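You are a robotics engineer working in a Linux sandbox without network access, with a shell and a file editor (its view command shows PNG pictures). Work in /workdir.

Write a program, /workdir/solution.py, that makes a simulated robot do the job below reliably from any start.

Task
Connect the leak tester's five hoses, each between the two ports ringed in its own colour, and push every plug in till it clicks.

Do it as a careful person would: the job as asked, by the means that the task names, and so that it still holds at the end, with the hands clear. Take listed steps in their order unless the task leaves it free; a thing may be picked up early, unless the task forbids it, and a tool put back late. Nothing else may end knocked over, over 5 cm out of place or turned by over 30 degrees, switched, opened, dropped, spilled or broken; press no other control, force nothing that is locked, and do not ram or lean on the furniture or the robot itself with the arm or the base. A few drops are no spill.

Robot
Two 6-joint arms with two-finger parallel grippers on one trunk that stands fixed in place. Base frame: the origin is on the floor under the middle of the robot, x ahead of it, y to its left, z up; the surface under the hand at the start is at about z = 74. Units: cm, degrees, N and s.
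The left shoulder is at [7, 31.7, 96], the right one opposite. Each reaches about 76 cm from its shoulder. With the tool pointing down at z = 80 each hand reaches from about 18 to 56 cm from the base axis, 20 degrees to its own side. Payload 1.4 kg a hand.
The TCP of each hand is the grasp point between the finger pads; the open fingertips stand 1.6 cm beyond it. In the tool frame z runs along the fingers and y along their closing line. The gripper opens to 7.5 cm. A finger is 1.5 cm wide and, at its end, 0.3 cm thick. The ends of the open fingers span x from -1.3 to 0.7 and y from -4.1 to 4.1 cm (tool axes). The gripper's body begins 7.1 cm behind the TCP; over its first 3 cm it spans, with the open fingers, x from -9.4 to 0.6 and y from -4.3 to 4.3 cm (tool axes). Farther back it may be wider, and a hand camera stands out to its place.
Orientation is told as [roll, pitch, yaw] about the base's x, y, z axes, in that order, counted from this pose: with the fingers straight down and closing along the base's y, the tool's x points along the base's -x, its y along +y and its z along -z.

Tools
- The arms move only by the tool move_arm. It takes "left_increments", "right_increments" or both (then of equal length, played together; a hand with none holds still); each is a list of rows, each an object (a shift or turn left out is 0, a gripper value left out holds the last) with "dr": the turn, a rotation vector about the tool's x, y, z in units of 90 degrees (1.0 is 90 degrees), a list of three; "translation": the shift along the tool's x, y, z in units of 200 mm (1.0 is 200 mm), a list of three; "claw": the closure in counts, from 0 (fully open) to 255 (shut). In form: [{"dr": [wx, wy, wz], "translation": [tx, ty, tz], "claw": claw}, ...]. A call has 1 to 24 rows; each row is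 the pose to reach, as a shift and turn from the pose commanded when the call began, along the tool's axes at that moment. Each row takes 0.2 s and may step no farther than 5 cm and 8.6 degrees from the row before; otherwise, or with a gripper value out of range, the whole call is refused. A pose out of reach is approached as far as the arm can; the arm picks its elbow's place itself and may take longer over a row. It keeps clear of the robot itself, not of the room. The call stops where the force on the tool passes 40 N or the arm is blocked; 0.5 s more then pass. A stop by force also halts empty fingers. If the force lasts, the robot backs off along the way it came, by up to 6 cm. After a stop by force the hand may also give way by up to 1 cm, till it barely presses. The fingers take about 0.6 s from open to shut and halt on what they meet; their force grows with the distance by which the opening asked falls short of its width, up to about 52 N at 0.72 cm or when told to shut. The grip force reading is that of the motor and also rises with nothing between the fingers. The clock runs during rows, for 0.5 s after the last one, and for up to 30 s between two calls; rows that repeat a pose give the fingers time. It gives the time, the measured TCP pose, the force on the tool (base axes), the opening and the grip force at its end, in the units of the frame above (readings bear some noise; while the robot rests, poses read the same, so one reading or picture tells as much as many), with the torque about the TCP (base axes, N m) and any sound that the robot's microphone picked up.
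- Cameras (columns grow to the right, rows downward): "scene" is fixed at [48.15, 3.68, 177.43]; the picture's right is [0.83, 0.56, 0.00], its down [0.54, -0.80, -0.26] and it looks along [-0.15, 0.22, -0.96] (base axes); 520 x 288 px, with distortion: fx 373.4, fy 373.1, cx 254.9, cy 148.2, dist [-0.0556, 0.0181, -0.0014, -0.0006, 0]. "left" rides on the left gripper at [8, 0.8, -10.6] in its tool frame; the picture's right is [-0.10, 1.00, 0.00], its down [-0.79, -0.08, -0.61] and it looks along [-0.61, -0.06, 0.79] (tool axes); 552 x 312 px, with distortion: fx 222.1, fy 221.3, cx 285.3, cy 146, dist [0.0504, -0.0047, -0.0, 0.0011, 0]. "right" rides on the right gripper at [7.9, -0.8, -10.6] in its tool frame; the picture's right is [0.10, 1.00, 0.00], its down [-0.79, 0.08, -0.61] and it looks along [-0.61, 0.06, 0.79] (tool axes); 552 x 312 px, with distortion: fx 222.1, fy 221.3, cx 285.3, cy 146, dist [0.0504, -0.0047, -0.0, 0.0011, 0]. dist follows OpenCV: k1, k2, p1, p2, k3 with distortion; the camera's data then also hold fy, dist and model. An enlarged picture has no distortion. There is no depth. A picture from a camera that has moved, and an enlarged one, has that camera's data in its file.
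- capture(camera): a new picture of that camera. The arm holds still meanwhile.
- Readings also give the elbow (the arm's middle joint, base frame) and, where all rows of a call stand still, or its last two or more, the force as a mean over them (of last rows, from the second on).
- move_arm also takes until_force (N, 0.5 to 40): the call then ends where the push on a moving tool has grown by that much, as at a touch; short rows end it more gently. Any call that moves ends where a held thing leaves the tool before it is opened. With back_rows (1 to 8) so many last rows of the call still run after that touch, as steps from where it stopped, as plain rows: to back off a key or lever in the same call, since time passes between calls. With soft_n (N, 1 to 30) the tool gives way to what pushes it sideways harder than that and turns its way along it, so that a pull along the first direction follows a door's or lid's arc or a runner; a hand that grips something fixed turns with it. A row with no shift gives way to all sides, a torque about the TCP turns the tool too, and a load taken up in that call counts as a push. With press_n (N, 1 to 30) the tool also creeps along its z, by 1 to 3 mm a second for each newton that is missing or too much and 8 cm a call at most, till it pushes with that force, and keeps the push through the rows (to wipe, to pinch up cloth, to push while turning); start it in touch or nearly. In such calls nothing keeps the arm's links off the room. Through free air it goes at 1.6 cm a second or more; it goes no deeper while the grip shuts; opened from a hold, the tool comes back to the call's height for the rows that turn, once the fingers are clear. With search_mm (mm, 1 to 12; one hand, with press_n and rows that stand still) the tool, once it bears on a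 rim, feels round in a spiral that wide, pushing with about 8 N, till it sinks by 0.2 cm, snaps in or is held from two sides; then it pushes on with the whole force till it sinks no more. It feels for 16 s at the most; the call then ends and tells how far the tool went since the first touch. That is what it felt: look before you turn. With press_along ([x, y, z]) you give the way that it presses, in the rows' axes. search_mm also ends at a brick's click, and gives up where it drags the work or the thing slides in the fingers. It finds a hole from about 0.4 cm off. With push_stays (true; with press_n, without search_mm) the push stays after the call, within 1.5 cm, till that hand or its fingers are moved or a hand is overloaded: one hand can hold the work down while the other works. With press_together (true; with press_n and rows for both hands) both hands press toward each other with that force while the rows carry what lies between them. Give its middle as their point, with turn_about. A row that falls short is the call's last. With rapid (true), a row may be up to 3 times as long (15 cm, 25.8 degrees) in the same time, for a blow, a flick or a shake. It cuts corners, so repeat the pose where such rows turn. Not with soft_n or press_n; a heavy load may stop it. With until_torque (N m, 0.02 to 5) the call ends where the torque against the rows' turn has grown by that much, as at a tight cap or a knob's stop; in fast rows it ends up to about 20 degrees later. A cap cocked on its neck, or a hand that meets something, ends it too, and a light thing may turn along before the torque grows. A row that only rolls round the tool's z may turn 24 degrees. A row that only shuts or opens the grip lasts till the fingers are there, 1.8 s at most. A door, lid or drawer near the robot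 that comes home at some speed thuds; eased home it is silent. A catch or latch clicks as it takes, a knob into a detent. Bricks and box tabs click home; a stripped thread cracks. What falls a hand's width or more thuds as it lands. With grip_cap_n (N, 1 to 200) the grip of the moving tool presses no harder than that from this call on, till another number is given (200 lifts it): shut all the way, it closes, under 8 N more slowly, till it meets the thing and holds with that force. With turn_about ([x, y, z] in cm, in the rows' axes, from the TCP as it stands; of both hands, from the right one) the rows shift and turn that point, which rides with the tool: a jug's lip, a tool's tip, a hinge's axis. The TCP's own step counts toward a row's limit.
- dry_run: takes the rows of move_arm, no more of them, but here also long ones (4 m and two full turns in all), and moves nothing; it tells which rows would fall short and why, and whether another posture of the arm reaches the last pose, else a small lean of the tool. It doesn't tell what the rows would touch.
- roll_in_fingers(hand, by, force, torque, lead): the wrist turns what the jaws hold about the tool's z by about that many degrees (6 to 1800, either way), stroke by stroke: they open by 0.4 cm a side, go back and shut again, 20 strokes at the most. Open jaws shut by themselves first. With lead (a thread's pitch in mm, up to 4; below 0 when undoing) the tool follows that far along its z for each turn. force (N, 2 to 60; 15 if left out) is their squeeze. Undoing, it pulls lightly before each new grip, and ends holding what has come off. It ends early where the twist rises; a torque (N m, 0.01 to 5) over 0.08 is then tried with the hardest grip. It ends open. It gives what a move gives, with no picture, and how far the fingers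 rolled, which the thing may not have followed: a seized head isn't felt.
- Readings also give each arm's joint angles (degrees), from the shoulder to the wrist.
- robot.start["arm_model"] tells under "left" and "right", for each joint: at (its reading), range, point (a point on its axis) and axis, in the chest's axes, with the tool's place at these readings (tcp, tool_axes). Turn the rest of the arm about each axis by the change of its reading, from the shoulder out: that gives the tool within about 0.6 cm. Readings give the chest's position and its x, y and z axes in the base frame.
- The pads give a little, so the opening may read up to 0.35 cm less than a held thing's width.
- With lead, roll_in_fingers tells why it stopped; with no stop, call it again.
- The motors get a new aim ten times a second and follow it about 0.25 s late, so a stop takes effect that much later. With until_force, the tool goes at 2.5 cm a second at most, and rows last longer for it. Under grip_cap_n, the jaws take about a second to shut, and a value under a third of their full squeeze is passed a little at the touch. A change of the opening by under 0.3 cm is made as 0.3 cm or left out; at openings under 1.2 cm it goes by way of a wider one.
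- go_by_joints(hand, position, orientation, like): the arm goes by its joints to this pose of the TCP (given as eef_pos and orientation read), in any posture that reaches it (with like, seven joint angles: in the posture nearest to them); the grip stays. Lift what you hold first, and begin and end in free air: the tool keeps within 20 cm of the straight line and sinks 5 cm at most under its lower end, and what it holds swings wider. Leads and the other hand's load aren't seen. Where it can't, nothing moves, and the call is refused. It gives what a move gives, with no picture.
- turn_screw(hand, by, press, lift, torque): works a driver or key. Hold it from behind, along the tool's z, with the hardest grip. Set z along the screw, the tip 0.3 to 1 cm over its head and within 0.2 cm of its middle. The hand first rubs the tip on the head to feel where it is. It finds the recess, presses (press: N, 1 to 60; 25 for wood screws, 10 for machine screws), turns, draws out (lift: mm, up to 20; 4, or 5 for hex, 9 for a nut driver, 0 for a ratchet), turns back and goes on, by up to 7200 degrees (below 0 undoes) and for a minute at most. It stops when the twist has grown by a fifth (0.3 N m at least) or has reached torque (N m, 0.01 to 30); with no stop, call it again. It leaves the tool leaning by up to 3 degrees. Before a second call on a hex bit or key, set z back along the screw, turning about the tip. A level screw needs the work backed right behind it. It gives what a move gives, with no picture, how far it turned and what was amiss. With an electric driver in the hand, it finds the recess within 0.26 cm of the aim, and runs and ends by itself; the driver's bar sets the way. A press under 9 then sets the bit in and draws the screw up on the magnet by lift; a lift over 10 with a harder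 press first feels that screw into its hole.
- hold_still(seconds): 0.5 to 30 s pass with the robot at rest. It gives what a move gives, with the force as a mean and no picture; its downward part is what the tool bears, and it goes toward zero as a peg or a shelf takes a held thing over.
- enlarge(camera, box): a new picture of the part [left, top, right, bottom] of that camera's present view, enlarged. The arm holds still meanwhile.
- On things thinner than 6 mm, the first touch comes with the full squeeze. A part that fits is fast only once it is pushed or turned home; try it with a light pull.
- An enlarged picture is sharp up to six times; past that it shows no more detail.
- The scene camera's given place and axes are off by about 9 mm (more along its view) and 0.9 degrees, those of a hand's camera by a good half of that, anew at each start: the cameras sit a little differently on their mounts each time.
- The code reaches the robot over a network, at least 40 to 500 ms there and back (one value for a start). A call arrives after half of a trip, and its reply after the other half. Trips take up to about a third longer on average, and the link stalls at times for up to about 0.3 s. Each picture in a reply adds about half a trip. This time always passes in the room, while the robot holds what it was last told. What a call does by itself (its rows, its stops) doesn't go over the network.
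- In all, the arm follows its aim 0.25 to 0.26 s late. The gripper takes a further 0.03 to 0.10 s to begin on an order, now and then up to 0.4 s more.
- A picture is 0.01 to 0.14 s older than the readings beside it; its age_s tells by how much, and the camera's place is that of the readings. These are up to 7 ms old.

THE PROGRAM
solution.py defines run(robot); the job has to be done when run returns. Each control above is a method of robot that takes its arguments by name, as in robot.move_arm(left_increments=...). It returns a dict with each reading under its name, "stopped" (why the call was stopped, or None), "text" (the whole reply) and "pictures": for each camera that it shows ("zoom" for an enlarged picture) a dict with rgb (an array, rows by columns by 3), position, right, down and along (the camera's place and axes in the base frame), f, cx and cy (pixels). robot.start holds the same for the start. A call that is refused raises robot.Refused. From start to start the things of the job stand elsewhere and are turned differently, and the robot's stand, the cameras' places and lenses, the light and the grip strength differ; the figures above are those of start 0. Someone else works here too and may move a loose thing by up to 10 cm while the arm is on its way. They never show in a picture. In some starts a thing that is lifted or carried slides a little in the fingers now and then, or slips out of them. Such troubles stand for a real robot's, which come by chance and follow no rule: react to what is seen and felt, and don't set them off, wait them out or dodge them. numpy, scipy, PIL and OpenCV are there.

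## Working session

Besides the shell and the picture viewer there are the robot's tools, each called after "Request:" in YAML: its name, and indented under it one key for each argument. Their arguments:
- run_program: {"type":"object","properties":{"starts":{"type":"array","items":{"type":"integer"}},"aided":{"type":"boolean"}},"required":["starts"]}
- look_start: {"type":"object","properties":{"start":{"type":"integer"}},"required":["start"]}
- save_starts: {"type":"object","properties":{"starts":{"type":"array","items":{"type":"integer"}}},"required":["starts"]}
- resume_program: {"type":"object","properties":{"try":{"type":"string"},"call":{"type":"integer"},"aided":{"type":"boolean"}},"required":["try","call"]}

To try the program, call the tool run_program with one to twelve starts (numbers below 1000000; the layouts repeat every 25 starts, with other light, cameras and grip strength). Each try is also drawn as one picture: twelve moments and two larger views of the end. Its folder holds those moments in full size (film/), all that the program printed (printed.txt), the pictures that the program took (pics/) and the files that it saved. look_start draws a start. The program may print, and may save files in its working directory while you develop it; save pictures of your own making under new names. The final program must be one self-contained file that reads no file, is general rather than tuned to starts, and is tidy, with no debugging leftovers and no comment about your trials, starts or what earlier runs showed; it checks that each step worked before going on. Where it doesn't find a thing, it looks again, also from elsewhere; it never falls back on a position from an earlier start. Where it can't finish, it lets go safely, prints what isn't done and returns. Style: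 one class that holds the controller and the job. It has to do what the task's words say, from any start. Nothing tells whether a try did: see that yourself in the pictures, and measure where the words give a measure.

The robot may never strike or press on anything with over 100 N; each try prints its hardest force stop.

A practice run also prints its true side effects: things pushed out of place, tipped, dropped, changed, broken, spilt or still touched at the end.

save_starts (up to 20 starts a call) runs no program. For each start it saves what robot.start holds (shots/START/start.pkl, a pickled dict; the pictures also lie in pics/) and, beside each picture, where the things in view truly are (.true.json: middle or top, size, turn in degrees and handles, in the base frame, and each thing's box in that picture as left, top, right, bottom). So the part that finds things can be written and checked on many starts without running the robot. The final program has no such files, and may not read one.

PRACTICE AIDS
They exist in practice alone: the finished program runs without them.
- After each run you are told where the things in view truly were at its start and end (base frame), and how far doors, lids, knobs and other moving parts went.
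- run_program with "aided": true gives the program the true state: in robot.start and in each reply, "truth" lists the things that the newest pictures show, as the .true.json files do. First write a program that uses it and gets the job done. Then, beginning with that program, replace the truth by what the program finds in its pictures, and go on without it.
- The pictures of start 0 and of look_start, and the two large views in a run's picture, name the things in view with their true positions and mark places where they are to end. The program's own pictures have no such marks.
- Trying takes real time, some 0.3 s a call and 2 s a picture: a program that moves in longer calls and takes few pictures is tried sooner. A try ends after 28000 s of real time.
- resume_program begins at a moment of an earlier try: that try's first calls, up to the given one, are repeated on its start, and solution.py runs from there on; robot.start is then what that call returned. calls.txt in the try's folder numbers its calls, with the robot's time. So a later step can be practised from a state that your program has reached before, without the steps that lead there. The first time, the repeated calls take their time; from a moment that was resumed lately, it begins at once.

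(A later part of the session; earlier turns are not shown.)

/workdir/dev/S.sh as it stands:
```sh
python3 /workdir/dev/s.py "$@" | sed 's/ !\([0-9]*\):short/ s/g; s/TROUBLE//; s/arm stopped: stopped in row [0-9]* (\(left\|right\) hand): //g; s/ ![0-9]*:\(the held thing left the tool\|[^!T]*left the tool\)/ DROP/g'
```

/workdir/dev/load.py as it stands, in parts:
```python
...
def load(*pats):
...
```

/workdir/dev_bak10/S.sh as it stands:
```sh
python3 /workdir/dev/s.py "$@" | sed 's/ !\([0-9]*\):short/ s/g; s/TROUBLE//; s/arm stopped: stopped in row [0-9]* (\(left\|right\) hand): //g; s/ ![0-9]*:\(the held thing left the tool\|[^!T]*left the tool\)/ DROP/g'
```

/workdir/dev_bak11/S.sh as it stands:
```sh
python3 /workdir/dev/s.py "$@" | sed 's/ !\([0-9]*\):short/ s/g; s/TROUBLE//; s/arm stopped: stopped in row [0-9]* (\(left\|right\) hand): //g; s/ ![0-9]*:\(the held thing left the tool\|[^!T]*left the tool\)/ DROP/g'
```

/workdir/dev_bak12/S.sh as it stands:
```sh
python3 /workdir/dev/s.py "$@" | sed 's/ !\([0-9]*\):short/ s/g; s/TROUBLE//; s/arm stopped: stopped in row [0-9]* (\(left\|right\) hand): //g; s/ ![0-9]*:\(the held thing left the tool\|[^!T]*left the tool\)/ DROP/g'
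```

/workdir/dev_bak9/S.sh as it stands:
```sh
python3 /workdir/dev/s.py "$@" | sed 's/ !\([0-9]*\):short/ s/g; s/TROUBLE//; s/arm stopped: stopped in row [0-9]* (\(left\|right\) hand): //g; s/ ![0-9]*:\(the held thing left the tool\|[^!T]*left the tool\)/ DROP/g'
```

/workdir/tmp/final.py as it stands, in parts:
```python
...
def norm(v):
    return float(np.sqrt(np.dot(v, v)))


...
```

```bash
cd /workdir; sh dev/S.sh '040_start127'; sh dev/S.sh '040_start132'; sh dev/S.sh '040_start136'
```

```text
#### 040_start127 wall 0.6 82.2 0 strays [(63, 'white')] roll [46.9 -0.53 -4.2 ] 65.9 5 strays []
42(0) G[29,4 h93 d0] at(-0.2,-0.0,0.6) φ63 C C φ7 φ7 OK21
88(1) G[32,10 h0 d34] hov1.5(-0.6,0.3) c4 F F φ9 φ9 x g0.4 x OK26
149(2) B[25,-7 h-92 d0] φ63 C C φ17 φ18 OK21
193(3) B[30,-16 h-15 d39] c4 F F φ8 φ9 x g0.5 x OK26
253(4) Y[30,-6 h95 d0] at(-0.0,-0.2,0.6) !270:heard: thud T270:he
275(4) Y[29,-5 h104 d0] φ70 C C φ22 φ21 x !326:the tool changed by as much as was asked OK21 hooked [0.2, 0.0, -0.6]
331(5) Y[32,-11 h-5 d24] F F φ9 φ10 OK21
374(6) W[36,28 h106 d0] c6 rg-0.7 φ64 C C-0.7 φ7 φ6 x OK21
441(7) W[33,1 h1 d25] F F φ5~ φ-16? OK21
488(8) R[52,19 h102 d0] T509:red hose is out of reach
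514(8) R[56,-13 h-90 d0] T535:red hose is out of reach
540(8) R[56,-13 h-90 d0] T562:red hose is out of reach
567(8) R[53,19 h102 d0] T590:red hose is out of reach
595(8) R[52,19 h103 d0] T616:red hose is out of reach
621(8) R[56,-13 h-90 d0] T642:red hose is out of reach
647(8) R[56,-13 h-89 d0] T668:red hose is out of reach
673(8) R[53,19 h103 d0] T694:red hose is out of reach
699(8) R[56,-13 h-90 d0] T720:red hose is out of reach
725(8) R[53,19 h103 d0] T746:red hose is out of reach
751(8) R[53,19 h102 d0] T772:red hose is out of reach
777(8) R[56,-13 h-90 d0] T798:red hose is out of reach
803(8) R[52,19 h103 d0] T824:red hose is out of reach
829(8) R[56,-13 h-88 d0] T850:red hose is out of reach
855(8) R[56,-13 h-89 d0] T876:red hose is out of reach END 8 1496.8
#### 040_start132 wall 0.65 77.2 0 strays []
34(0) G[24,-15 h92 d0] !50:heard: thud T50:he
55(0) Y[28,-12 h99 d0] φ62 C C φ21 φ21 OK21
99(1) Y[28,-9 h8 d43] c4 F F φ17 approach 30 20 0 0.8 φ17 OK21
144(2) B[27,-11 h-98 d0] φ65 C C φ17 φ18 OK21
190(3) B[31,-12 h8 d26] F F φ9 φ9 x g0.3 x OK26
251(4) R[27,-3 h-91 d0] φ65 C C φ16 φ16 OK21
298(5) R[32,10 h5 d26] F F φ5 φ9 x g0.5 OK26
350(6) G[24,-13 h92 d0] φ64 C C φ19 φ18? !394:the tool changed by as much as was asked OK21 hooked [0.6, -0.5, 0.0] !397:the tool changed by as much as was asked hooked [-0.4, -0.9, -0.8]
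402(7) G[33,10 h-2 d23] F F φ10 φ9 x g0.4 OK26
459(8) W[48,23 h112 d0] T480:white hose is out of reach
485(8) W[48,23 h112 d0] T506:white hose is out of reach
511(8) T532:white was lost from sight
537(8) W[48,23 h112 d0] T560:white hose is out of reach
565(8) W[48,23 h112 d0] T586:white hose is out of reach
591(8) T612:white was lost from sight
617(8) W[48,23 h112 d0] T638:white hose is out of reach
643(8) T664:white was lost from sight
669(8) W[48,23 h112 d0] T690:white hose is out of reach
695(8) W[48,23 h112 d0] T716:white hose is out of reach
721(8) W[48,23 h112 d0] T742:white hose is out of reach
747(8) W[48,23 h112 d0] T768:white hose is out of reach
773(8) T794:white was lost from sight
799(8) W[48,23 h109 d2] T820:white hose is out of reach
825(8) T846:white was lost from sight END 8 1358.3
#### 040_start136 follow(-3.0,0.6,-8.5) follow(-1.2,-0.5,2.8) wall 0.58 86.0 -3 strays [(65, 'white')] roll [42.43 5.21 -4.2 ] 64.8 5 strays []
77(0) G[31,-2 h72 d0] φ64 C C φ34 φ32 s OK21
127(1) G[30,13 h-7 d39] c6 F0.7 F0.5 F F φ24 φ23 x OK21
177(2) W[32,2 h-85 d0] c5 φ74~ C C φ12? φ11~ OK21
226(3) W[32,3 h-6 d36] c5 F F0.5 F0.4 F φ5 !258:heard: pop φ5~ ring(0.6,-0.2,-0.1) T258:a has been pulled out
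266(3) seats [((1, 2), 0.94)] seats [] seats [] seats [] seats [] W[21,4 h115 d53] hov0.7(-1.2,1.1) c5 T284:white has moved
289(2) Y[36,-10 h47 d-1] hov1.0(0.8,1.1) c4 laid out [ 28.45 -13.42 -1.92]
317(2) Y[27,-14 h-89 d4] φ63 C C φ15 φ15 OK21
358(3) Y[33,-2 h5 d27] hov1.5(-0.6,-0.1) c4 F F φ-5 F F φ8 φ8 OK21
422(4) B[29,6 h-94 d0] c5 at(-0.2,-0.8,-0.3) DROP T440:h
445(4) B[29,5 h-101 d-8] hov1.2(-0.6,0.5) c7 φ62 C0.5 C C φ2~ φ4? ring(0.7,0.1,-0.1) x x x x x x x φ24 ring(0.6,0.1,-0.1) OK21
548(5) B[32,-8 h7 d28] c4 F F φ-3 φ2~ X31(-0.5,0.2,-1.6) g0.9 φ-5 F F φ-2 φ4~ x g0.5 x OK21
634(6) R[32,7 h-94 d0] rg-0.6 φ70 C C0.6 C φ15 φ15 OK21
694(7) R[32,8 h-8 d25] c4 F F φ-8 F0.7 F F φ9 φ10~ x g0.5 x OK21
763(8) T781:white hose is out of reach
786(8) T804:white hose is out of reach
809(8) T826:white hose is out of reach
831(8) T850:white hose is out of reach
855(8) T872:white hose is out of reach
877(8) T896:white hose is out of reach
901(8) W[43,-42 h148 d-16] T926:white hose is out of reach
931(8) T948:white hose is out of reach
953(8) T970:white hose is out of reach
975(8) T992:white hose is out of reach
997(8) T1014:white hose is out of reach
1019(8) T1039:white hose is out of reach
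1044(8) T1061:white hose is out of reach END 8 1487.3
```

```bash
cd /workdir; python3 dev/l.py 040 127:28-44; echo; python3 dev/l.py 040 132:28-56; cat dev/l.py dev/dbg.py; ls runs/040_start127 | head -30
```

```text
## 127:28-44
. 28 pad [8.62 -0.59 6.51] lag [-0.1 0.1 0.2] F [-1.1, -0.7, 1.4] op 7.5 left joints allow a turn about the tool's z of: [150.0, -90.0]
calib 210 20 -22 5
calibrated [0. 0.37 0.77 1.67 -2.12 2.01 -0.34 0.03 -0.08 0.13 -0.08 -0.15] (array([24.91, 34.86, 78.73]), np.float64(-0.3261652017785175)) rms 2.7424652709961537
. 30 pad [7.69 -0.57 13.03] lag [0.1 0. -0.1] F [0.9, -0.7, 0.6] op 7.5 left joints allow a turn about the tool's z of: [110.0, -130.0]
room [0 0] 4.4 (array([24.91, 34.86, 78.73]), np.float64(-0.3261652017785175))
. 33 pad [18.18 -1.61 17.59] lag [-0.2 0.1 -0.4] F [1.1, 0.1, 0.3] op 7.5 left joints allow a turn about the tool's z of: [120.0, -120.0]
wall 0.6 82.2 0
strays [(63, 'white')]
. 35 pad [33.5 -3.83 16.13] lag [0.2 0.1 0.3] F [-1.7, 0.2, -1.1] op 7.5 left joints allow a turn about the tool's z of: [120.0, -120.0]
roll [46.9 -0.53 -4.2] 65.9 5
. 37 pad [52.16 0.31 0.19] lag [-0. -0.2 0.4] F [-1.8, -0.4, 2.0] op 2.83 left joints allow a turn about the tool's z of: [20.0, -210.0]
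. 38 pad [51.79 0.34 -3.13] lag [0.4 -0.1 1.6] F [-1.9, 0.1, 2.1] op 2.83 left joints allow a turn about the tool's z of: [20.0, -210.0]
. 39 pad [45.67 -0.64 -2.33] lag [1.3 -0.3 2.] F [1.5, -0.6, 3.2] op 2.8 left joints allow a turn about the tool's z of: [20.0, -210.0]
. 40 pad [45.24 -0.69 4.83] lag [-0.3 0.2 -1.1] F [1.2, -0.5, -1.7] op 2.83 left joints allow a turn about the tool's z of: [20.0, -210.0]
. 41 pad [18.13 -2.11 17.6] lag [-0. -0.2 -0.7] F [-0.2, 0.2, -0.4] op 2.83 left joints allow a turn about the tool's z of: [120.0, -120.0]
strays []
== mark 42 []
. 43 pad [7.79 -0.83 13.5] lag [0.3 -0.1 0.1] F [1.3, 0.1, -0.3] op 2.83 left joints allow a turn about the tool's z of: [110.0, -130.0]

## 132:28-56
. 28 pad [8.85 -1.27 6.46] lag [0. -0.1 0.2] F [0.2, 0.0, 0.5] op 7.49 left joints allow a turn about the tool's z of: [150.0, -90.0]
calib 210 20 -22 6
calibrated [0. 0.26 0.58 1.2 1.2 0.13 0.05 -0.01 -0.47 0.14 -0.02 0.] (array([24.27, 36.76, 78.78]), np.float64(2.8805219067352565)) rms 0.303126507083933
. 30 pad [7.73 -0.97 12.75] lag [0.1 -0. -0.4] F [0.2, -0.1, -0.5] op 7.49 left joints allow a turn about the tool's z of: [110.0, -130.0]
room [0 0] 4.4 (array([24.27, 36.76, 78.78]), np.float64(2.8805219067352565))
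. 33 pad [18.6 -1.92 17.64] lag [0. 0.1 -0.4] F [-0.1, 0.1, 0.8] op 7.49 left joints allow a turn about the tool's z of: [120.0, -120.0]
wall 0.65 77.2 0
strays []
== mark 34 []
. 35 pad [8.04 -1.23 13.4] lag [0.4 -0.2 0.3] F [0.8, -0.3, 1.2] op 7.49 left joints allow a turn about the tool's z of: [110.0, -130.0]
. 37 pad [18.48 -1.86 17.62] lag [-0.1 0.2 -0.4] F [-0.7, 0.6, -0.2] op 7.49 left joints allow a turn about the tool's z of: [120.0, -120.0]
spotted red 1.5 [27.81 -3.14 -3.9] [-0. -1. 0.] 12.6 crowd 0 kink 0.0
spotted yellow 1.48 [27.83 -12.13 -3.9] [-0.17 0.98 0.] 5.9 crowd 0 kink 0.0
spotted green 1.45 [23.59 -14.86 -3.9] [0. 1. 0.] 5.6 crowd 0 kink 0.0
spotted blue 1.45 [34.71 20.56 -3.9] [0. 1. 0.] 7.2 crowd 0 kink 0.0
spotted blue 1.45 [33.17 -11.49 -3.9] [-0. -1. 0.] 6.5 crowd 0 kink 0.0
spotted white 1.23 [39.06 21.48 -3.9] [-0.17 0.98 0.] 20.4 crowd 0 kink 0.0
spotted white 1.22 [40.27 -10.74 -3.9] [0.17 -0.98 0.] 12.2 crowd 0 kink 0.0
. 39 pad [25.01 -11.93 4.49] lag [0.1 0.2 0.4] F [1.9, 0.2, 0.2] op 7.49 left joints allow a turn about the tool's z of: [100.0, -130.0]
. 41 pad [23.48 -19.33 3.88] lag [0. 0.2 0.1] F [0.0, -0.2, -0.6] op 7.49 left joints allow a turn about the tool's z of: [130.0, -100.0]
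measured green [23.65 -14.72 -3.96] [-0.04 1. 0.]
. 43 pad [23.56 -16.58 0.01] lag [0.2 -0. 0.7] F [-0.1, -0.3, 0.8] op 2.6 left joints allow a turn about the tool's z of: [50.0, -180.0]
hover 1.5 [-0.15 -0.15 0.] cost 0.02786724658975004 lift 0.16166541620577846
. 45 pad [23.49 -15.42 -2.35] lag [0.2 -0.2 0.6] F [-0.3, 0.4, 0.2] op 2.6 left joints allow a turn about the tool's z of: [50.0, -190.0]
. 46 pad [23.5 -14.61 -4.03] lag [0.2 -0.2 0.6] F [1.3, -1.2, -0.5] op 2.6 left joints allow a turn about the tool's z of: [50.0, -190.0]
grasp at [0.19 -0.03 0.34] dz -0.22984110853525408 shift [-0.13 -0.06 0.]
. 47 pad [23.49 -14.56 -4.2] lag [0.2 -0.2 0.4] F [-0.3, 0.7, 1.0] op 1.33 left joints allow a turn about the tool's z of: [50.0, -190.0]
. 49 pad [23.5 -14.55 -4.2] lag [0.2 -0.2 0.4] F [-0.8, 0.6, 0.5] op 1.25 left joints allow a turn about the tool's z of: [50.0, -190.0]
picked 1.25 [1.67 0. 2.] 65
. 50 pad [23.42 -14.59 12.51] lag [-7.5 -29.7 -8.9] F [-0.3, 0.4, -0.1] op 0.0 stopped in row 6 (left hand): the held thing left the tool
TROUBLE the arm stopped: stopped in row 6 (left hand): the held thing left the tool
. 53 pad [23.46 -14.53 12.47] lag [0. 0. -0.] F [0.5, 0.7, 0.2] op 2.6 left joints allow a turn about the tool's z of: [50.0, -190.0]
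. 54 pad [23.44 -14.36 18.55] lag [-0. 0.1 -0.5] F [0.3, -0.2, -0.4] op 2.6 left joints allow a turn about the tool's z of: [50.0, -40.0]
== mark 55 []
. 56 pad [7.82 -0.89 13.34] lag [0.1 0.1 -0.2] F [1.5, 0.0, 0.0] op 2.6 left joints allow a turn about the tool's z of: [110.0, -130.0]
import sys,re,glob
for a in sys.argv[2:]:
    st,r=a.split(':'); lo,hi=[int(x) for x in r.split('-')]; n=0; print('##',a)
    for l in open(glob.glob('/workdir/runs/%s_start%s/log.txt'%(sys.argv[1],st))[0]):
        m=re.match(r'  \. (\d+)',l)
        if m: n=int(m[1])
        if lo<=n<=hi and not l.startswith(('  . err','  . pic','  . side')):
            l=re.sub(r' t [\d.]+ w \d+| q \[.*?\]|; the comm.*','',l.strip()); print(re.sub(r'\s+',' ',l).replace('[ ','[').replace(' ]',']')[:170])


import pickle, traceback, os, time
T0e = os.times().elapsed
np.set_printoptions(precision=2, suppress=True, linewidth=200)
LOG = open('log.txt', 'w')
SIDE = False
def say(*a): print(*a, file=LOG, flush=True)
class Counted:
    def __init__(s, robot, n=0): s.robot, s.n, s.start, s.Refused = robot, n, robot.start, robot.Refused
    def __getattr__(s, name):
        f = getattr(s.robot, name)
        def call(**k):
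            s.n += 1
            return f(**k)
        return call
def _trace(self, tag):
    r = self.reply; heard = [l for l in r['text'].split('\n') if not l.startswith(('left_', 'right_', 'chest', 'clock', 'truth', 'stopped', 'stops so'))]
    pad = self.p + self.R @ PAD
    say('  .', self.robot.n, 't', r['clock'], 'w', round(os.times().elapsed - T0e), 'pad', self.tester_local(pad) if self.tester else pad, 'lag', (self.read_pose(r)[0] - self.command[0]).round(1), 'F', r[self.side + '_ft_force'], 'op', self.opening, 'q', self.q.round(0), r['stopped'] or '', *heard)
def _seen(self, r):
    self.truth = r.get('truth', [])
    say('  . pic', self.robot.n)
def _keep(self, tag, view, **more):
    d = dict(tag=tag, rgb=np.uint8(np.clip(view.rgb, 0, 255)), f=view.f, centre=view.centre, origin=view.origin, axes=view.axes, p=self.p, R=self.R, opening=self.opening,
             tester=self.tester, table=self.table, seated=set(self.seated), truth=getattr(self, 'truth', []), n=self.robot.n, **more)
    pickle.dump(d, open('data.pkl', 'ab'))
def _side(self, P, w=45):
    if not SIDE: return
    c = self.scene; u, v = (lambda l: np.array([c['cx'], c['cy']]) + c['f'] * l[:2] / l[2])(np.array([c['right'], c['down'], c['along']]) @ (P - c['position']))
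    u, v = np.clip(u, w, 520 - w), np.clip(v, w * .56, 288 - w * .56)
    self.robot.enlarge(camera='scene', box=[int(u - w), int(v - w * .56), int(u + w), int(v + w * .56)]); say('  . side', self.robot.n)
def _mark(self):
    say('== mark', self.robot.n, sorted(self.seated))
    pickle.dump({k: v for k, v in self.__dict__.items() if k != 'robot'}, open('state_%d.pkl' % self.robot.n, 'wb'))
HoseJob.trace, HoseJob.seen, HoseJob.keep, HoseJob.side_view, HoseJob.mark = _trace, _seen, _keep, _side, _mark
def begin(robot, resume=None):
    j = HoseJob(Counted(robot))
    if resume:
        j.__dict__.update(pickle.load(open('/workdir/runs/%s/state_%d.pkl' % resume, 'rb'))); j.robot.n = resume[1]
    else:
        j.scene = {k: np.array(v) for k, v in robot.start['pictures']['scene'].items() if k in ('cx', 'cy', 'f', 'right', 'down', 'along', 'position')}
    return j
calls.txt
data.pkl
film
film.png
log.txt
pics
printed.txt
solution.py
state_149.pkl
state_193.pkl
state_253.pkl
state_275.pkl
state_331.pkl
state_374.pkl
state_42.pkl
state_441.pkl
state_488.pkl
state_514.pkl
state_540.pkl
state_567.pkl
state_595.pkl
state_621.pkl
state_647.pkl
state_673.pkl
state_699.pkl
state_725.pkl
state_751.pkl
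state_777.pkl
state_803.pkl
state_829.pkl
```

```bash
cd /workdir; cat > tmp/t40.py <<'EOF'
import sys,pickle,glob,numpy as np
run,st,col=sys.argv[1:4]
f=open(glob.glob(f'runs/{run}_start{st}/data.pkl')[0],'rb'); last=None
while True:
    try: d=pickle.load(f)
    except EOFError: break
    t=[x for x in d['truth'] if col in str(x.get('name',''))]
    if not t: continue
    s=' '.join(f"{x['name'].split()[-1][0]}{np.round(x.get('middle',x.get('top')),0).astype(int).tolist()}" for x in t)
    if s!=last: print(d['n'],d['tag'],s)
    last=s
EOF
python3 tmp/t40.py 040 127 red | head -40; echo; python3 tmp/t40.py 040 132 white | head -30
```

```text
AttributeError: 'NoneType' object has no attribute 'rint'

The above exception was the direct cause of the following exception:

Traceback (most recent call last):
  File "/workdir/tmp/t40.py", line 9, in <module>
    s=' '.join(f"{x['name'].split()[-1][0]}{np.round(x.get('middle',x.get('top')),0).astype(int).tolist()}" for x in t)
  File "/workdir/tmp/t40.py", line 9, in <genexpr>
    s=' '.join(f"{x['name'].split()[-1][0]}{np.round(x.get('middle',x.get('top')),0).astype(int).tolist()}" for x in t)
                                            ~~~~~~~~^^^^^^^^^^^^^^^^^^^^^^^^^^^^^^^^
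TypeError: loop of ufunc does not support argument 0 of type NoneType which has no callable rint method
AttributeError: 'NoneType' object has no attribute 'rint'

The above exception was the direct cause of the following exception:

Traceback (most recent call last):
  File "/workdir/tmp/t40.py", line 9, in <module>
    s=' '.join(f"{x['name'].split()[-1][0]}{np.round(x.get('middle',x.get('top')),0).astype(int).tolist()}" for x in t)
  File "/workdir/tmp/t40.py", line 9, in <genexpr>
    s=' '.join(f"{x['name'].split()[-1][0]}{np.round(x.get('middle',x.get('top')),0).astype(int).tolist()}" for x in t)
                                            ~~~~~~~~^^^^^^^^^^^^^^^^^^^^^^^^^^^^^^^^
TypeError: loop of ufunc does not support argument 0 of type NoneType which has no callable rint method
```

```bash
cd /workdir; python3 - <<'EOF'
import pickle
f=open('runs/040_start127/data.pkl','rb')
for i in range(2): d=pickle.load(f)
print(d['truth'][:3])
EOF
```

```text
[{'name': 'blue hose', 'centre': [51.1, 45.2, 74.4], 'corners': [[51.7, 59.2, 74.7], [50.6, 31.2, 74.7], [50.6, 31.2, 74.7], [51.7, 59.2, 74.7]], 'top_z': 74.7}, {'name': 'blue plug', 'centre': [51.8, 61.5, 74.7], 'size': [1.4, 1.4, 4.6], 'yaw': 178.0, 'tilt': 90, 'foot_top_z': [73.9, 75.5]}, {'name': 'blue plug', 'centre': [50.6, 28.9, 74.7], 'size': [1.4, 1.4, 4.6], 'yaw': -1.0, 'tilt': 90, 'foot_top_z': [73.9, 75.5]}]
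```

```bash
cd /workdir; sed -i "s/x.get('middle',x.get('top'))/x['centre']/" tmp/t40.py; python3 tmp/t40.py 040 127 red | head -40; echo; python3 tmp/t40.py 040 132 white | head -30
```

```text
31 tester h[68, 36, 75] p[70, 52, 75] p[67, 20, 75]
71 held h[73, 35, 75] p[80, 50, 75] p[68, 20, 75]
74 held h[73, 36, 75] p[80, 50, 75] p[68, 20, 75]
177 held h[73, 35, 75] p[80, 50, 75] p[67, 20, 75]
181 held h[72, 36, 75] p[80, 50, 75] p[65, 21, 75]
293 held h[74, 35, 75] p[80, 50, 75] p[69, 20, 75]
303 held h[75, 35, 75] p[79, 50, 75] p[80, 20, 75]
405 held h[69, 37, 74] p[69, 53, 75] p[70, 21, 75]
415 held h[81, 39, 74] p[78, 55, 75] p[82, 23, 75]

31 tester h[64, 44, 74] p[63, 60, 75] p[66, 28, 75]
83 held h[76, 46, 74] p[72, 62, 75] p[77, 30, 75]
279 held h[76, 46, 74] p[72, 61, 75] p[77, 30, 75]
378 held h[76, 46, 74] p[72, 62, 75] p[77, 30, 75]
```

```bash
cd /workdir; cat > tmp/t41.py <<'EOF'
import sys,pickle,glob,numpy as np,re
sys.path.insert(0,'/workdir')
def rot(a):
    a=np.radians(a); return np.array([[np.cos(a),-np.sin(a),0],[np.sin(a),np.cos(a),0],[0,0,1]])
for run in sys.argv[1:]:
  for path in sorted(glob.glob(f'runs/{run}_start*/data.pkl')):
    f=open(path,'rb'); last={}; prev=None
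    while True:
        try: d=pickle.load(f)
        except EOFError: break
        if d['tester'] is None: continue
        o,yaw=d['tester']; loc=lambda p:(np.array(p)-o)@rot(yaw)
        for x in d['truth']:
            if not x['name'].endswith('hose'): continue
            c=x['name'].split()[0]
            pl=[np.array(p['centre']) for p in d['truth'] if p['name']==c+' plug']
            cen=np.array(x['centre']); 
            if cen[2]>75.5: last.pop(c,None); continue
            if c in last:
                n0,tag0,c0,col0,pl0=last[c]
                if cen[0]-c0[0]>2.5 and d.get('colour')!=c and col0!=c:
                    print(path.split('/')[1],c,f"{n0}:{tag0}({col0})->{d['n']}:{d['tag']}({d.get('colour')})",'seated',len(d['seated']),loc(c0)[:2].round(0),'->',loc(cen)[:2].round(0),'x',cen[0])
            last[c]=(d['n'],d['tag'],cen,d.get('colour'),pl)
EOF
python3 tmp/t41.py 036 037 038 040
```

```text
037_start63 white 367:held(red)->378:held(red) seated 4 [47.  5.] -> [54.  7.] x 77.5
037_start68 white 1199:hover(blue)->1206:held(blue) seated 6 [29.  3.] -> [32. 11.] x 67.5
037_start95 white 389:held(green)->399:held(green) seated 4 [45. 10.] -> [54. 10.] x 82.5
038_start120 yellow 470:hover(green)->483:held(green) seated 4 [ 36. -11.] -> [ 41. -13.] x 65.3
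038_start120 white 483:held(green)->493:held(green) seated 4 [50. 10.] -> [54. 10.] x 78.9
038_start83 white 147:hover(green)->156:held(green) seated 0 [31.  1.] -> [44.  7.] x 73.4
038_start97 yellow 49:pinch(green)->58:survey(None) seated 0 [ 29. -16.] -> [ 32. -16.] x 49.5
040_start127 red 61:held(green)->71:held(green) seated 0 [43.  2.] -> [48.  1.] x 73.4
040_start127 white 61:held(green)->71:held(green) seated 0 [40. 13.] -> [43. 14.] x 68.4
040_start127 red 405:held(white)->415:held(white) seated 6 [44.  2.] -> [56.  4.] x 80.9
040_start128 red 342:hover(white)->351:held(white) seated 6 [31. 13.] -> [35. 14.] x 61.7
040_start132 white 73:held(yellow)->83:held(yellow) seated 0 [41.  5.] -> [52.  7.] x 75.8
040_start140 yellow 223:hover(green)->232:held(green) seated 2 [ 28. -35.] -> [ 36. -24.] x 62.3
```

```bash
cd /workdir; cat dev/parts.py; python3 dev/l.py 040 127:396-416; python3 dev/l.py 040 132:56-84 | grep -v spotted
```

```text
# ------------------------------------------------------ the things and the hand

COLOURS = ('red', 'yellow', 'green', 'blue', 'white')
MANIFOLD, BLOCKS = 0, 1

# The tester's frame starts at the middle port of the manifold; x runs towards the blocks.
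PITCH = 7.
PORTS = {(row, k): np.array([7.5 * row, PITCH * (k - 2), 1. * row]) for row in (MANIFOLD, BLOCKS) for k in range(5)}
RING_RADIUS = 1.61
PORT_HEIGHT = 4.6
CHAMBER_RADIUS, CHAMBER_AXIS, CAP_FACE, ARCH_TOP = 1.4, -2., 20.1, 14.
# Boxes: x from, x to, y from, y to, top.
TESTER_BOXES = np.array([(-3, 20.6, -21.8, 18.2, -3.4), (-2.2, 2.2, -21.8, 17.5, 0)]
                        + [(5.3, 9.7, y - 2.2, y + 2.2, 1) for y in PITCH * np.arange(-2, 3)]
                        + [(9.7, CAP_FACE, y - 1.4, y + 1.4, -.6) for y in PITCH * np.arange(-2, 3)])
TESTER_MIDDLE = np.array([8.8, -1.8, 0])
SHELF_BOX = np.array([(-30, 16., -43.2, 43.2, 86.)])
SHELF_ROOM, BASE_ROOM, EASY_PLACE, LONGEST_SLIDE, EASY_REACH = 23., 12., 24.5, 4.4, 60.5

# Places on a plug are told by their distance from its tip.
SLEEVE_RADIUS, SLEEVE_FRONT, SLEEVE_REAR, NIPPLE_RADIUS = .7, 1.2, 3.9, .38
SLEEVE_MIDDLE = (SLEEVE_FRONT + SLEEVE_REAR) / 2
# Edges of a held plug: place, radius, angle round from the camera, and whether the edge is a rim.
HELD_EDGES = np.array(
    [(s, NIPPLE_RADIUS, a, 0) for s in np.linspace(.2, .5, 4) for a in (-90, 90)]
    + [(s, .65, a, 0) for s in np.linspace(1.7, 3.6, 6) for a in (-80, 80)]
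    + [(s, .87 - .115 * s, a, 0) for s in np.linspace(4.25, 4.55, 4) for a in (-90, 90)]
    + [(s, radius, a, 1) for s, radius, wide, count in ((.125, NIPPLE_RADIUS, 55, 6), (1.22, .655, 70, 11), (3.9, .65, 65, 11), (4.625, .338, 45, 5))
       for a in np.linspace(-wide, wide, count)])
GRIP_PLACE, GRASP_OPENING, SLEEVE_GRIP, DEEP_GRIP = 2.7, 2.6, (1.05, 1.52), 1.205
FLAT_GIVE = .12
HOSE_RADIUS, PINCH_OPENING, PINCH_REACH = .33, 2.8, 64.
UPRIGHT_LEANS = {MANIFOLD: (-5., 45.), BLOCKS: (-12., 37.)}
PAD, FINGERTIPS = np.array([-.3, 0, 1.]), np.array([-.25, 0, 1.35])
SIGHT = unit([-.36, 0, 1])

TIME_LIMIT, MOST_MISHAPS = 3600, 40
NOMINAL_TABLE = 74.
WHITE_OVER_TABLE = np.array([1, 1.05, 1.17])
JOINT_STIFFNESS = np.array([80., 80, 80, 10, 10, 10])
JOINT_FRICTION = np.array([.28, .6, .38, .18, .32, .3])


def claw_for(opening):
    return int(np.clip(255 * (1 - opening / 7.5), 0, 255))


def hand_points(opening):
    """Points on the fingers, the gripper's body and the camera, in tool axes."""
    points = [(x, side * (opening / 2 + thick), 1.6 - back)
              for back in (0, .7, 1.5, 2.5, 4, 6) for x in (-.9 - .9 * back, -.3 - .4 * back, .4)
              for thick in (0, .3 + .34 * back) for side in (-1, 1)]
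    points += [(x, side * (opening / 2 + thick), -5.3) for x in (-9.4, -7.8) for thick in (0, 1.5, 3) for side in (-1, 1)]
    points += product((-9.4, -6, -3, .6), (-4.3, 0, 4.3), (-7.1, -10.1))
    points += product((6.5, 9.5), (-2, 2), (-9, -12))
    return np.array(points)


def tops(boxes, points, margin):
    """Height of the highest box under each point."""
    x, y = points[:, :1], points[:, 1:2]
    over = (x > boxes[:, 0] - margin) & (x < boxes[:, 1] + margin) & (y > boxes[:, 2] - margin) & (y < boxes[:, 3] + margin)
    return np.where(over, boxes[:, 4], -np.inf).max(1)
## 127:396-416
. 396 pad [25.99 17.86 -2.2] lag [0.2 0.2 0.6] F [-1.6, -0.2, 0.1] op 1.23 left joints allow a turn about the tool's z of: [30.0, -40.0]
. 397 pad [25.96 17.92 -2.58] lag [0.2 0.3 0.3] F [1.9, -0.1, 0.3] op 1.34 left joints allow a turn about the tool's z of: [30.0, -40.0]
. 398 pad [25.69 17.5 -4.53] lag [0.7 1. 2.7] F [0.1, 0.3, 5.0] op 1.37 left joints allow a turn about the tool's z of: [30.0, -50.0]
regrip [-0.35 -0.34 -0.73] [26. 18. -3.9] [-0.34 0.94 0.]
. 399 pad [25.74 17.6 -4.28] lag [-0.1 0.2 -0.2] F [3.4, -0.1, 0.6] op 1.37 left joints allow a turn about the tool's z of: [30.0, -60.0]
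. 400 pad [25.63 17.57 -4.29] lag [-0.2 0.2 -0.2] F [0.7, -0.1, -1.3] op 1.34 left joints allow a turn about the tool's z of: [30.0, -60.0]
. 402 pad [25.7 17.54 -4.29] lag [-0.2 0.1 -0.2] F [2.3, 0.0, -0.1] op 1.26 left joints allow a turn about the tool's z of: [30.0, -60.0]
picked 1.26 [1.93 0. 2.17] 64
. 403 pad [32.56 -0.21 20.91] lag [-0.1 0.2 -0.8] F [2.5, 0.9, 1.2] op 1.26 left joints allow a turn about the tool's z of: [110.0, -130.0]
held white score 0.79 share 0.77 tip [2.43 -0.02 2.11] lean [63.68 -0.37]
. 406 pad [23.01 -0.17 -0.91] lag [0.2 0.1 0.5] F [0.5, -0.3, 0.1] op 1.26 left joints allow a turn about the tool's z of: [110.0, -130.0]
. 408 pad [22.97 -0.18 -0.96] lag [0.1 0.1 0.5] F [0.4, 1.0, 0.8] op 1.34 left joints allow a turn about the tool's z of: [110.0, -130.0]
. 409 pad [21.17 -0.21 -0.68] lag [1.9 0.1 0.5] F [2.7, -0.1, -0.4] op 1.37 left joints allow a turn about the tool's z of: [110.0, -130.0]
pivot 1 38 -26 2.5 short -0.35 dz -0.26
. 411 pad [20.8 -0.21 -0.24] lag [1.3 -0. 0.3] F [0.5, -1.0, 0.6] op 1.37 left joints allow a turn about the tool's z of: [110.0, -130.0]
pivot 1 38 8 2.5 short -0.71 dz 0.16
. 413 pad [20.81 -0.19 -0.33] lag [1.3 -0. 0.2] F [0.3, 0.4, -0.3] op 1.26 left joints allow a turn about the tool's z of: [110.0, -130.0]
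. 414 pad [22.61 -0.13 6.57] lag [-0.1 -0. -0.9] F [0.3, 0.5, -0.9] op 1.26 left joints allow a turn about the tool's z of: [110.0, -130.0]
held white score 0.89 share 0.7 tip [-0.28 -0.05 3.85] lean [7.17 0.16]
## 132:56-84
. 56 pad [7.82 -0.89 13.34] lag [0.1 0.1 -0.2] F [1.5, 0.0, 0.0] op 2.6 left joints allow a turn about the tool's z of: [110.0, -130.0]
. 58 pad [18.5 -1.94 18.06] lag [-0.1 0.1 -0.4] F [1.0, 0.7, 0.4] op 2.6 left joints allow a turn about the tool's z of: [120.0, -120.0]
. 60 pad [27.65 -8.78 4.9] lag [0.3 0.3 0.8] F [0.1, 0.9, 0.4] op 2.6 left joints allow a turn about the tool's z of: [110.0, -130.0]
. 62 pad [26.46 -18.11 3.33] lag [0.2 0. 0.6] F [0.1, -0.2, 0.3] op 2.6 left joints allow a turn about the tool's z of: [140.0, -100.0]
measured yellow [27.7 -11.97 -3.9] [-0.17 0.99 0.]
. 64 pad [27.57 -14. 0.18] lag [0.2 -0.1 0.8] F [-0.4, 0.1, 0.4] op 2.6 left joints allow a turn about the tool's z of: [60.0, -180.0]
hover 1.5 [-0. -0. 0.] cost 1.2534377919656876 lift 0.18441185219134582
. 66 pad [27.91 -12.66 -2.28] lag [0.4 -0.3 0.7] F [0.5, 0.2, 0.8] op 2.6 left joints allow a turn about the tool's z of: [50.0, -180.0]
. 67 pad [27.79 -11.72 -4.] lag [0.2 -0.3 0.6] F [-1.4, 0.5, 1.6] op 2.6 left joints allow a turn about the tool's z of: [50.0, -180.0]
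grasp at [0.14 -0.04 0.37] dz -0.28361520750149793 shift [0.12 0.12 0.]
. 68 pad [27.7 -11.65 -4.21] lag [0.1 -0.2 0.4] F [-0.2, -0.5, -0.6] op 1.33 left joints allow a turn about the tool's z of: [50.0, -180.0]
. 70 pad [27.71 -11.6 -4.26] lag [0.1 -0.2 0.3] F [-0.4, -0.9, 0.2] op 1.27 left joints allow a turn about the tool's z of: [50.0, -180.0]
picked 1.27 [1.69 0. 2.03] 65
. 71 pad [32.77 -6.95 21.21] lag [-0.1 -0.1 -1.] F [2.1, 0.3, 1.1] op 1.27 left joints allow a turn about the tool's z of: [120.0, -120.0]
held yellow score 1.04 share 0.84 tip [1.73 0.02 2.19] lean [61.61 -0.69]
. 74 pad [22.72 -6.83 -1.22] lag [0.3 0.1 0.4] F [-0.1, 0.6, 0.2] op 1.27 left joints allow a turn about the tool's z of: [120.0, -120.0]
. 76 pad [22.6 -6.88 -1.42] lag [0.1 0.1 0.2] F [0.7, 0.1, -0.4] op 1.35 left joints allow a turn about the tool's z of: [120.0, -120.0]
. 77 pad [21.37 -6.86 -1.08] lag [2.3 0.2 0.4] F [3.4, 0.3, -1.0] op 1.35 left joints allow a turn about the tool's z of: [120.0, -120.0]
pivot 1 38 -24 2.5 short 0.04 dz -0.33
. 79 pad [21.07 -6.83 -0.57] lag [1.8 0.3 0.3] F [0.5, 0.5, 0.3] op 1.35 left joints allow a turn about the tool's z of: [120.0, -120.0]
pivot 1 38 8 2.5 short -0.25 dz 0.18
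. 81 pad [21.06 -6.88 -0.64] lag [1.8 0.2 0.3] F [1.0, 0.6, 1.1] op 1.25 left joints allow a turn about the tool's z of: [120.0, -120.0]
. 82 pad [22.19 -6.95 6.7] lag [-0.3 0. -0.9] F [0.5, -0.6, -0.1] op 1.25 left joints allow a turn about the tool's z of: [120.0, -120.0]
held yellow score 1.08 share 0.85 tip [-0.01 -0.01 3.62] lean [21.08 -0.12]
```

```bash
cd /workdir; cat > tmp/t42.py <<'EOF'
import sys,pickle,glob,numpy as np,re
def rot(a):
    a=np.radians(a); return np.array([[np.cos(a),-np.sin(a),0],[np.sin(a),np.cos(a),0],[0,0,1]])
rows=[]
for run in sys.argv[1:]:
  for path in sorted(glob.glob(f'runs/{run}_start*/data.pkl')):
    f=open(path,'rb'); prev=None
    while True:
        try: d=pickle.load(f)
        except EOFError: break
        if d['tester'] is None or d['tag']!='held': prev=None; continue
        o,yaw=d['tester']; loc=lambda p:(np.array(p)-o)@rot(yaw)
        c=d['colour']; hand=loc(d['p'])
        pl=[loc(p['centre']) for p in d['truth'] if p['name']==c+' plug']
        ho=[p for p in d['truth'] if p['name']==c+' hose']
        tail=max(pl,key=lambda p:np.linalg.norm(p-hand)) if pl else None
        if tail is not None and np.linalg.norm(tail-hand)<8: tail=None
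        if prev is not None:
            print(path.split('/')[1][4:],c[0],prev[0],'hand',prev[1].round(0),'tail',None if prev[2] is None else prev[2].round(0),'->',None if tail is None else tail.round(0),'ox',o[0].round(0))
        prev=(d['n'],hand,tail) if hand[2]>17 and hand[0]>26 else None
EOF
python3 tmp/t42.py 040 | head -70
```

```text
start127 g 61 hand [32. 14. 21.] tail [43. 12. -0.] -> [47. 12. -3.] ox 25.0
start127 b 167 hand [ 32. -14.  21.] tail [45. -9. -1.] -> [ 44. -25.  -3.] ox 25.0
start127 y 293 hand [32. -7. 21.] tail [ 45. -10.  -2.] -> [ 48. -12.  -4.] ox 25.0
start127 w 405 hand [32. -0. 22.] tail [45. -1. -0.] -> [48.  1. -3.] ox 25.0
start128 g 52 hand [32. 14. 21.] tail [42. 13. -0.] -> [46. 15. -3.] ox 26.0
start128 y 153 hand [32. -7. 22.] tail [ 42. -11.   0.] -> [47. -4. -3.] ox 26.0
start128 b 251 hand [ 32. -14.  22.] tail [41. -9. -1.] -> [ 47. -20.  -3.] ox 26.0
start128 w 351 hand [32. -0. 21.] tail [48.  3. -1.] -> [45.  6. -3.] ox 26.0
start128 r 477 hand [32.  7. 22.] tail [42.  6.  1.] -> [46.  7. -3.] ox 26.0
start129 y 56 hand [32. -7. 22.] tail [ 45. -11.  -1.] -> [ 47. -14.  -3.] ox 22.0
start129 g 173 hand [32. 14. 22.] tail [42. 13. -1.] -> [49. 15. -3.] ox 22.0
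start129 b 267 hand [ 32. -14.  22.] tail [ 46. -15.  -1.] -> [ 50. -14.  -3.] ox 22.0
start129 r 389 hand [32.  7. 21.] tail [46.  8. -1.] -> [50.  9. -3.] ox 22.0
start129 w 478 hand [32. -0. 22.] tail [43.  3. -1.] -> [49.  4. -3.] ox 22.0
start131 g 50 hand [32. 14. 22.] tail [42. 11.  0.] -> [47. 17. -3.] ox 22.0
start131 b 150 hand [ 32. -14.  22.] tail [ 38. -13.  -2.] -> [ 47. -12.  -3.] ox 22.0
start131 w 244 hand [32.  0. 22.] tail [37.  3. -2.] -> [37.  3. -3.] ox 22.0
start131 r 340 hand [32.  7. 21.] tail [41.  6. -1.] -> [45.  7. -3.] ox 22.0
start131 y 458 hand [32. -7. 22.] tail [43. -8. -1.] -> [47. -9. -3.] ox 22.0
start132 y 73 hand [32. -7. 22.] tail [37. -8. -1.] -> [49. -5. -3.] ox 24.0
start132 b 162 hand [ 32. -14.  21.] tail [ 44. -11.  -1.] -> [ 47. -10.  -4.] ox 24.0
start132 r 269 hand [32.  7. 21.] tail [39. 10. -2.] -> [48.  6. -4.] ox 24.0
start132 g 368 hand [32. 14. 23.] tail [43.  9.  1.] -> [48.  8. -3.] ox 24.0
start136 g 97 hand [32. 14. 21.] tail [43. 12. -1.] -> [49. 14. -4.] ox 28.0
start136 w 199 hand [32. -0. 21.] tail [42.  2. -2.] -> [47. -2. -3.] ox 28.0
start136 y 331 hand [31. -7. 21.] tail [47. -5. -0.] -> [48. -1. -3.] ox 28.0
start136 b 470 hand [ 32. -14.  21.] tail [ 45. -10.  -0.] -> [48. -7. -4.] ox 28.0
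start136 r 665 hand [32.  7. 22.] tail [50.  6.  1.] -> [47.  6. -4.] ox 28.0
start137 y 55 hand [32. -7. 22.] tail [45. -9.  0.] -> [ 47. -11.  -4.] ox 25.0
start137 r 159 hand [32.  7. 21.] tail [44.  9.  0.] -> [47.  3. -3.] ox 25.0
start137 b 268 hand [ 32. -14.  22.] tail [46. -9.  0.] -> [48. -9. -3.] ox 25.0
start137 w 370 hand [32. -0. 21.] tail [42.  1. -1.] -> [46. -8. -3.] ox 25.0
start137 g 480 hand [32. 14. 23.] tail [41. 13.  1.] -> [46. 17. -4.] ox 25.0
start139 g 138 hand [32. 14. 22.] tail [46. 15.  0.] -> [46.  9. -3.] ox 28.0
start139 b 226 hand [ 32. -14.  21.] tail [ 45. -16.  -0.] -> [ 46. -17.  -3.] ox 28.0
start139 y 325 hand [32. -7. 21.] tail [ 42. -11.  -1.] -> [47. -4. -3.] ox 28.0
start139 r 412 hand [32.  7. 21.] tail [45.  8. -0.] -> [46.  9. -3.] ox 28.0
start139 w 508 hand [32. -0. 21.] tail [42.  2. -1.] -> [46.  3. -3.] ox 28.0
start140 b 131 hand [ 32. -14.  22.] tail [ 46. -14.   0.] -> [ 46. -20.  -3.] ox 25.0
start140 g 232 hand [31. 14. 22.] tail [44. 15. -0.] -> [49. 13. -3.] ox 25.0
start140 w 354 hand [32. -0. 22.] tail [43.  1. -1.] -> [49.  3. -3.] ox 25.0
start140 r 454 hand [32.  7. 21.] tail [43. 10. -2.] -> [47. 10. -3.] ox 25.0
start140 y 558 hand [32. -7. 22.] tail [43. -5. -1.] -> [49. -6. -4.] ox 25.0
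start144 g 115 hand [32. 14. 22.] tail [41.  8. -1.] -> [48. 17. -3.] ox 22.0
start144 b 205 hand [ 32. -14.  22.] tail [ 41. -10.  -1.] -> [ 47. -22.  -3.] ox 22.0
start144 y 295 hand [32. -7. 22.] tail [41. -3. -2.] -> [46.  1. -3.] ox 22.0
start144 r 379 hand [32.  7. 21.] tail [43.  7. -2.] -> [31.  5. -4.] ox 22.0
start144 w 476 hand [32.  0. 22.] tail [44. -1. -1.] -> [48.  0. -3.] ox 22.0
start145 b 112 hand [ 32. -14.  22.] tail [ 44. -12.  -2.] -> [49. -7. -3.] ox 25.0
start145 y 211 hand [32. -7. 22.] tail [44. -9. -1.] -> None ox 25.0
start145 g 313 hand [31. 14. 22.] tail [44. 11.  0.] -> [50. 16. -3.] ox 25.0
start145 w 405 hand [32. -0. 22.] tail [43.  2. -2.] -> [50.  1. -3.] ox 25.0
start145 w 519 hand [32.  0. 21.] tail [44.  4. -0.] -> [40.  9. -2.] ox 25.0
start145 r 724 hand [32.  7. 22.] tail [44.  4. -2.] -> [54.  4. -4.] ox 22.0
start145 r 836 hand [32.  7. 21.] tail [44.  4. -1.] -> [51.  2. -4.] ox 25.0
start146 g 84 hand [32. 14. 22.] tail [39. 11.  0.] -> [43. 23. -3.] ox 23.0
start146 b 227 hand [ 32. -14.  22.] tail [ 42. -17.  -1.] -> [ 43. -23.  -3.] ox 23.0
start146 w 320 hand [32. -0. 22.] tail [47.  4.  1.] -> [45. 10. -3.] ox 23.0
start146 r 466 hand [32.  7. 21.] tail [45. 10.  0.] -> [45.  7. -4.] ox 23.0
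start146 y 555 hand [32. -7. 22.] tail [ 41. -11.  -1.] -> [46. -7. -4.] ox 23.0
```

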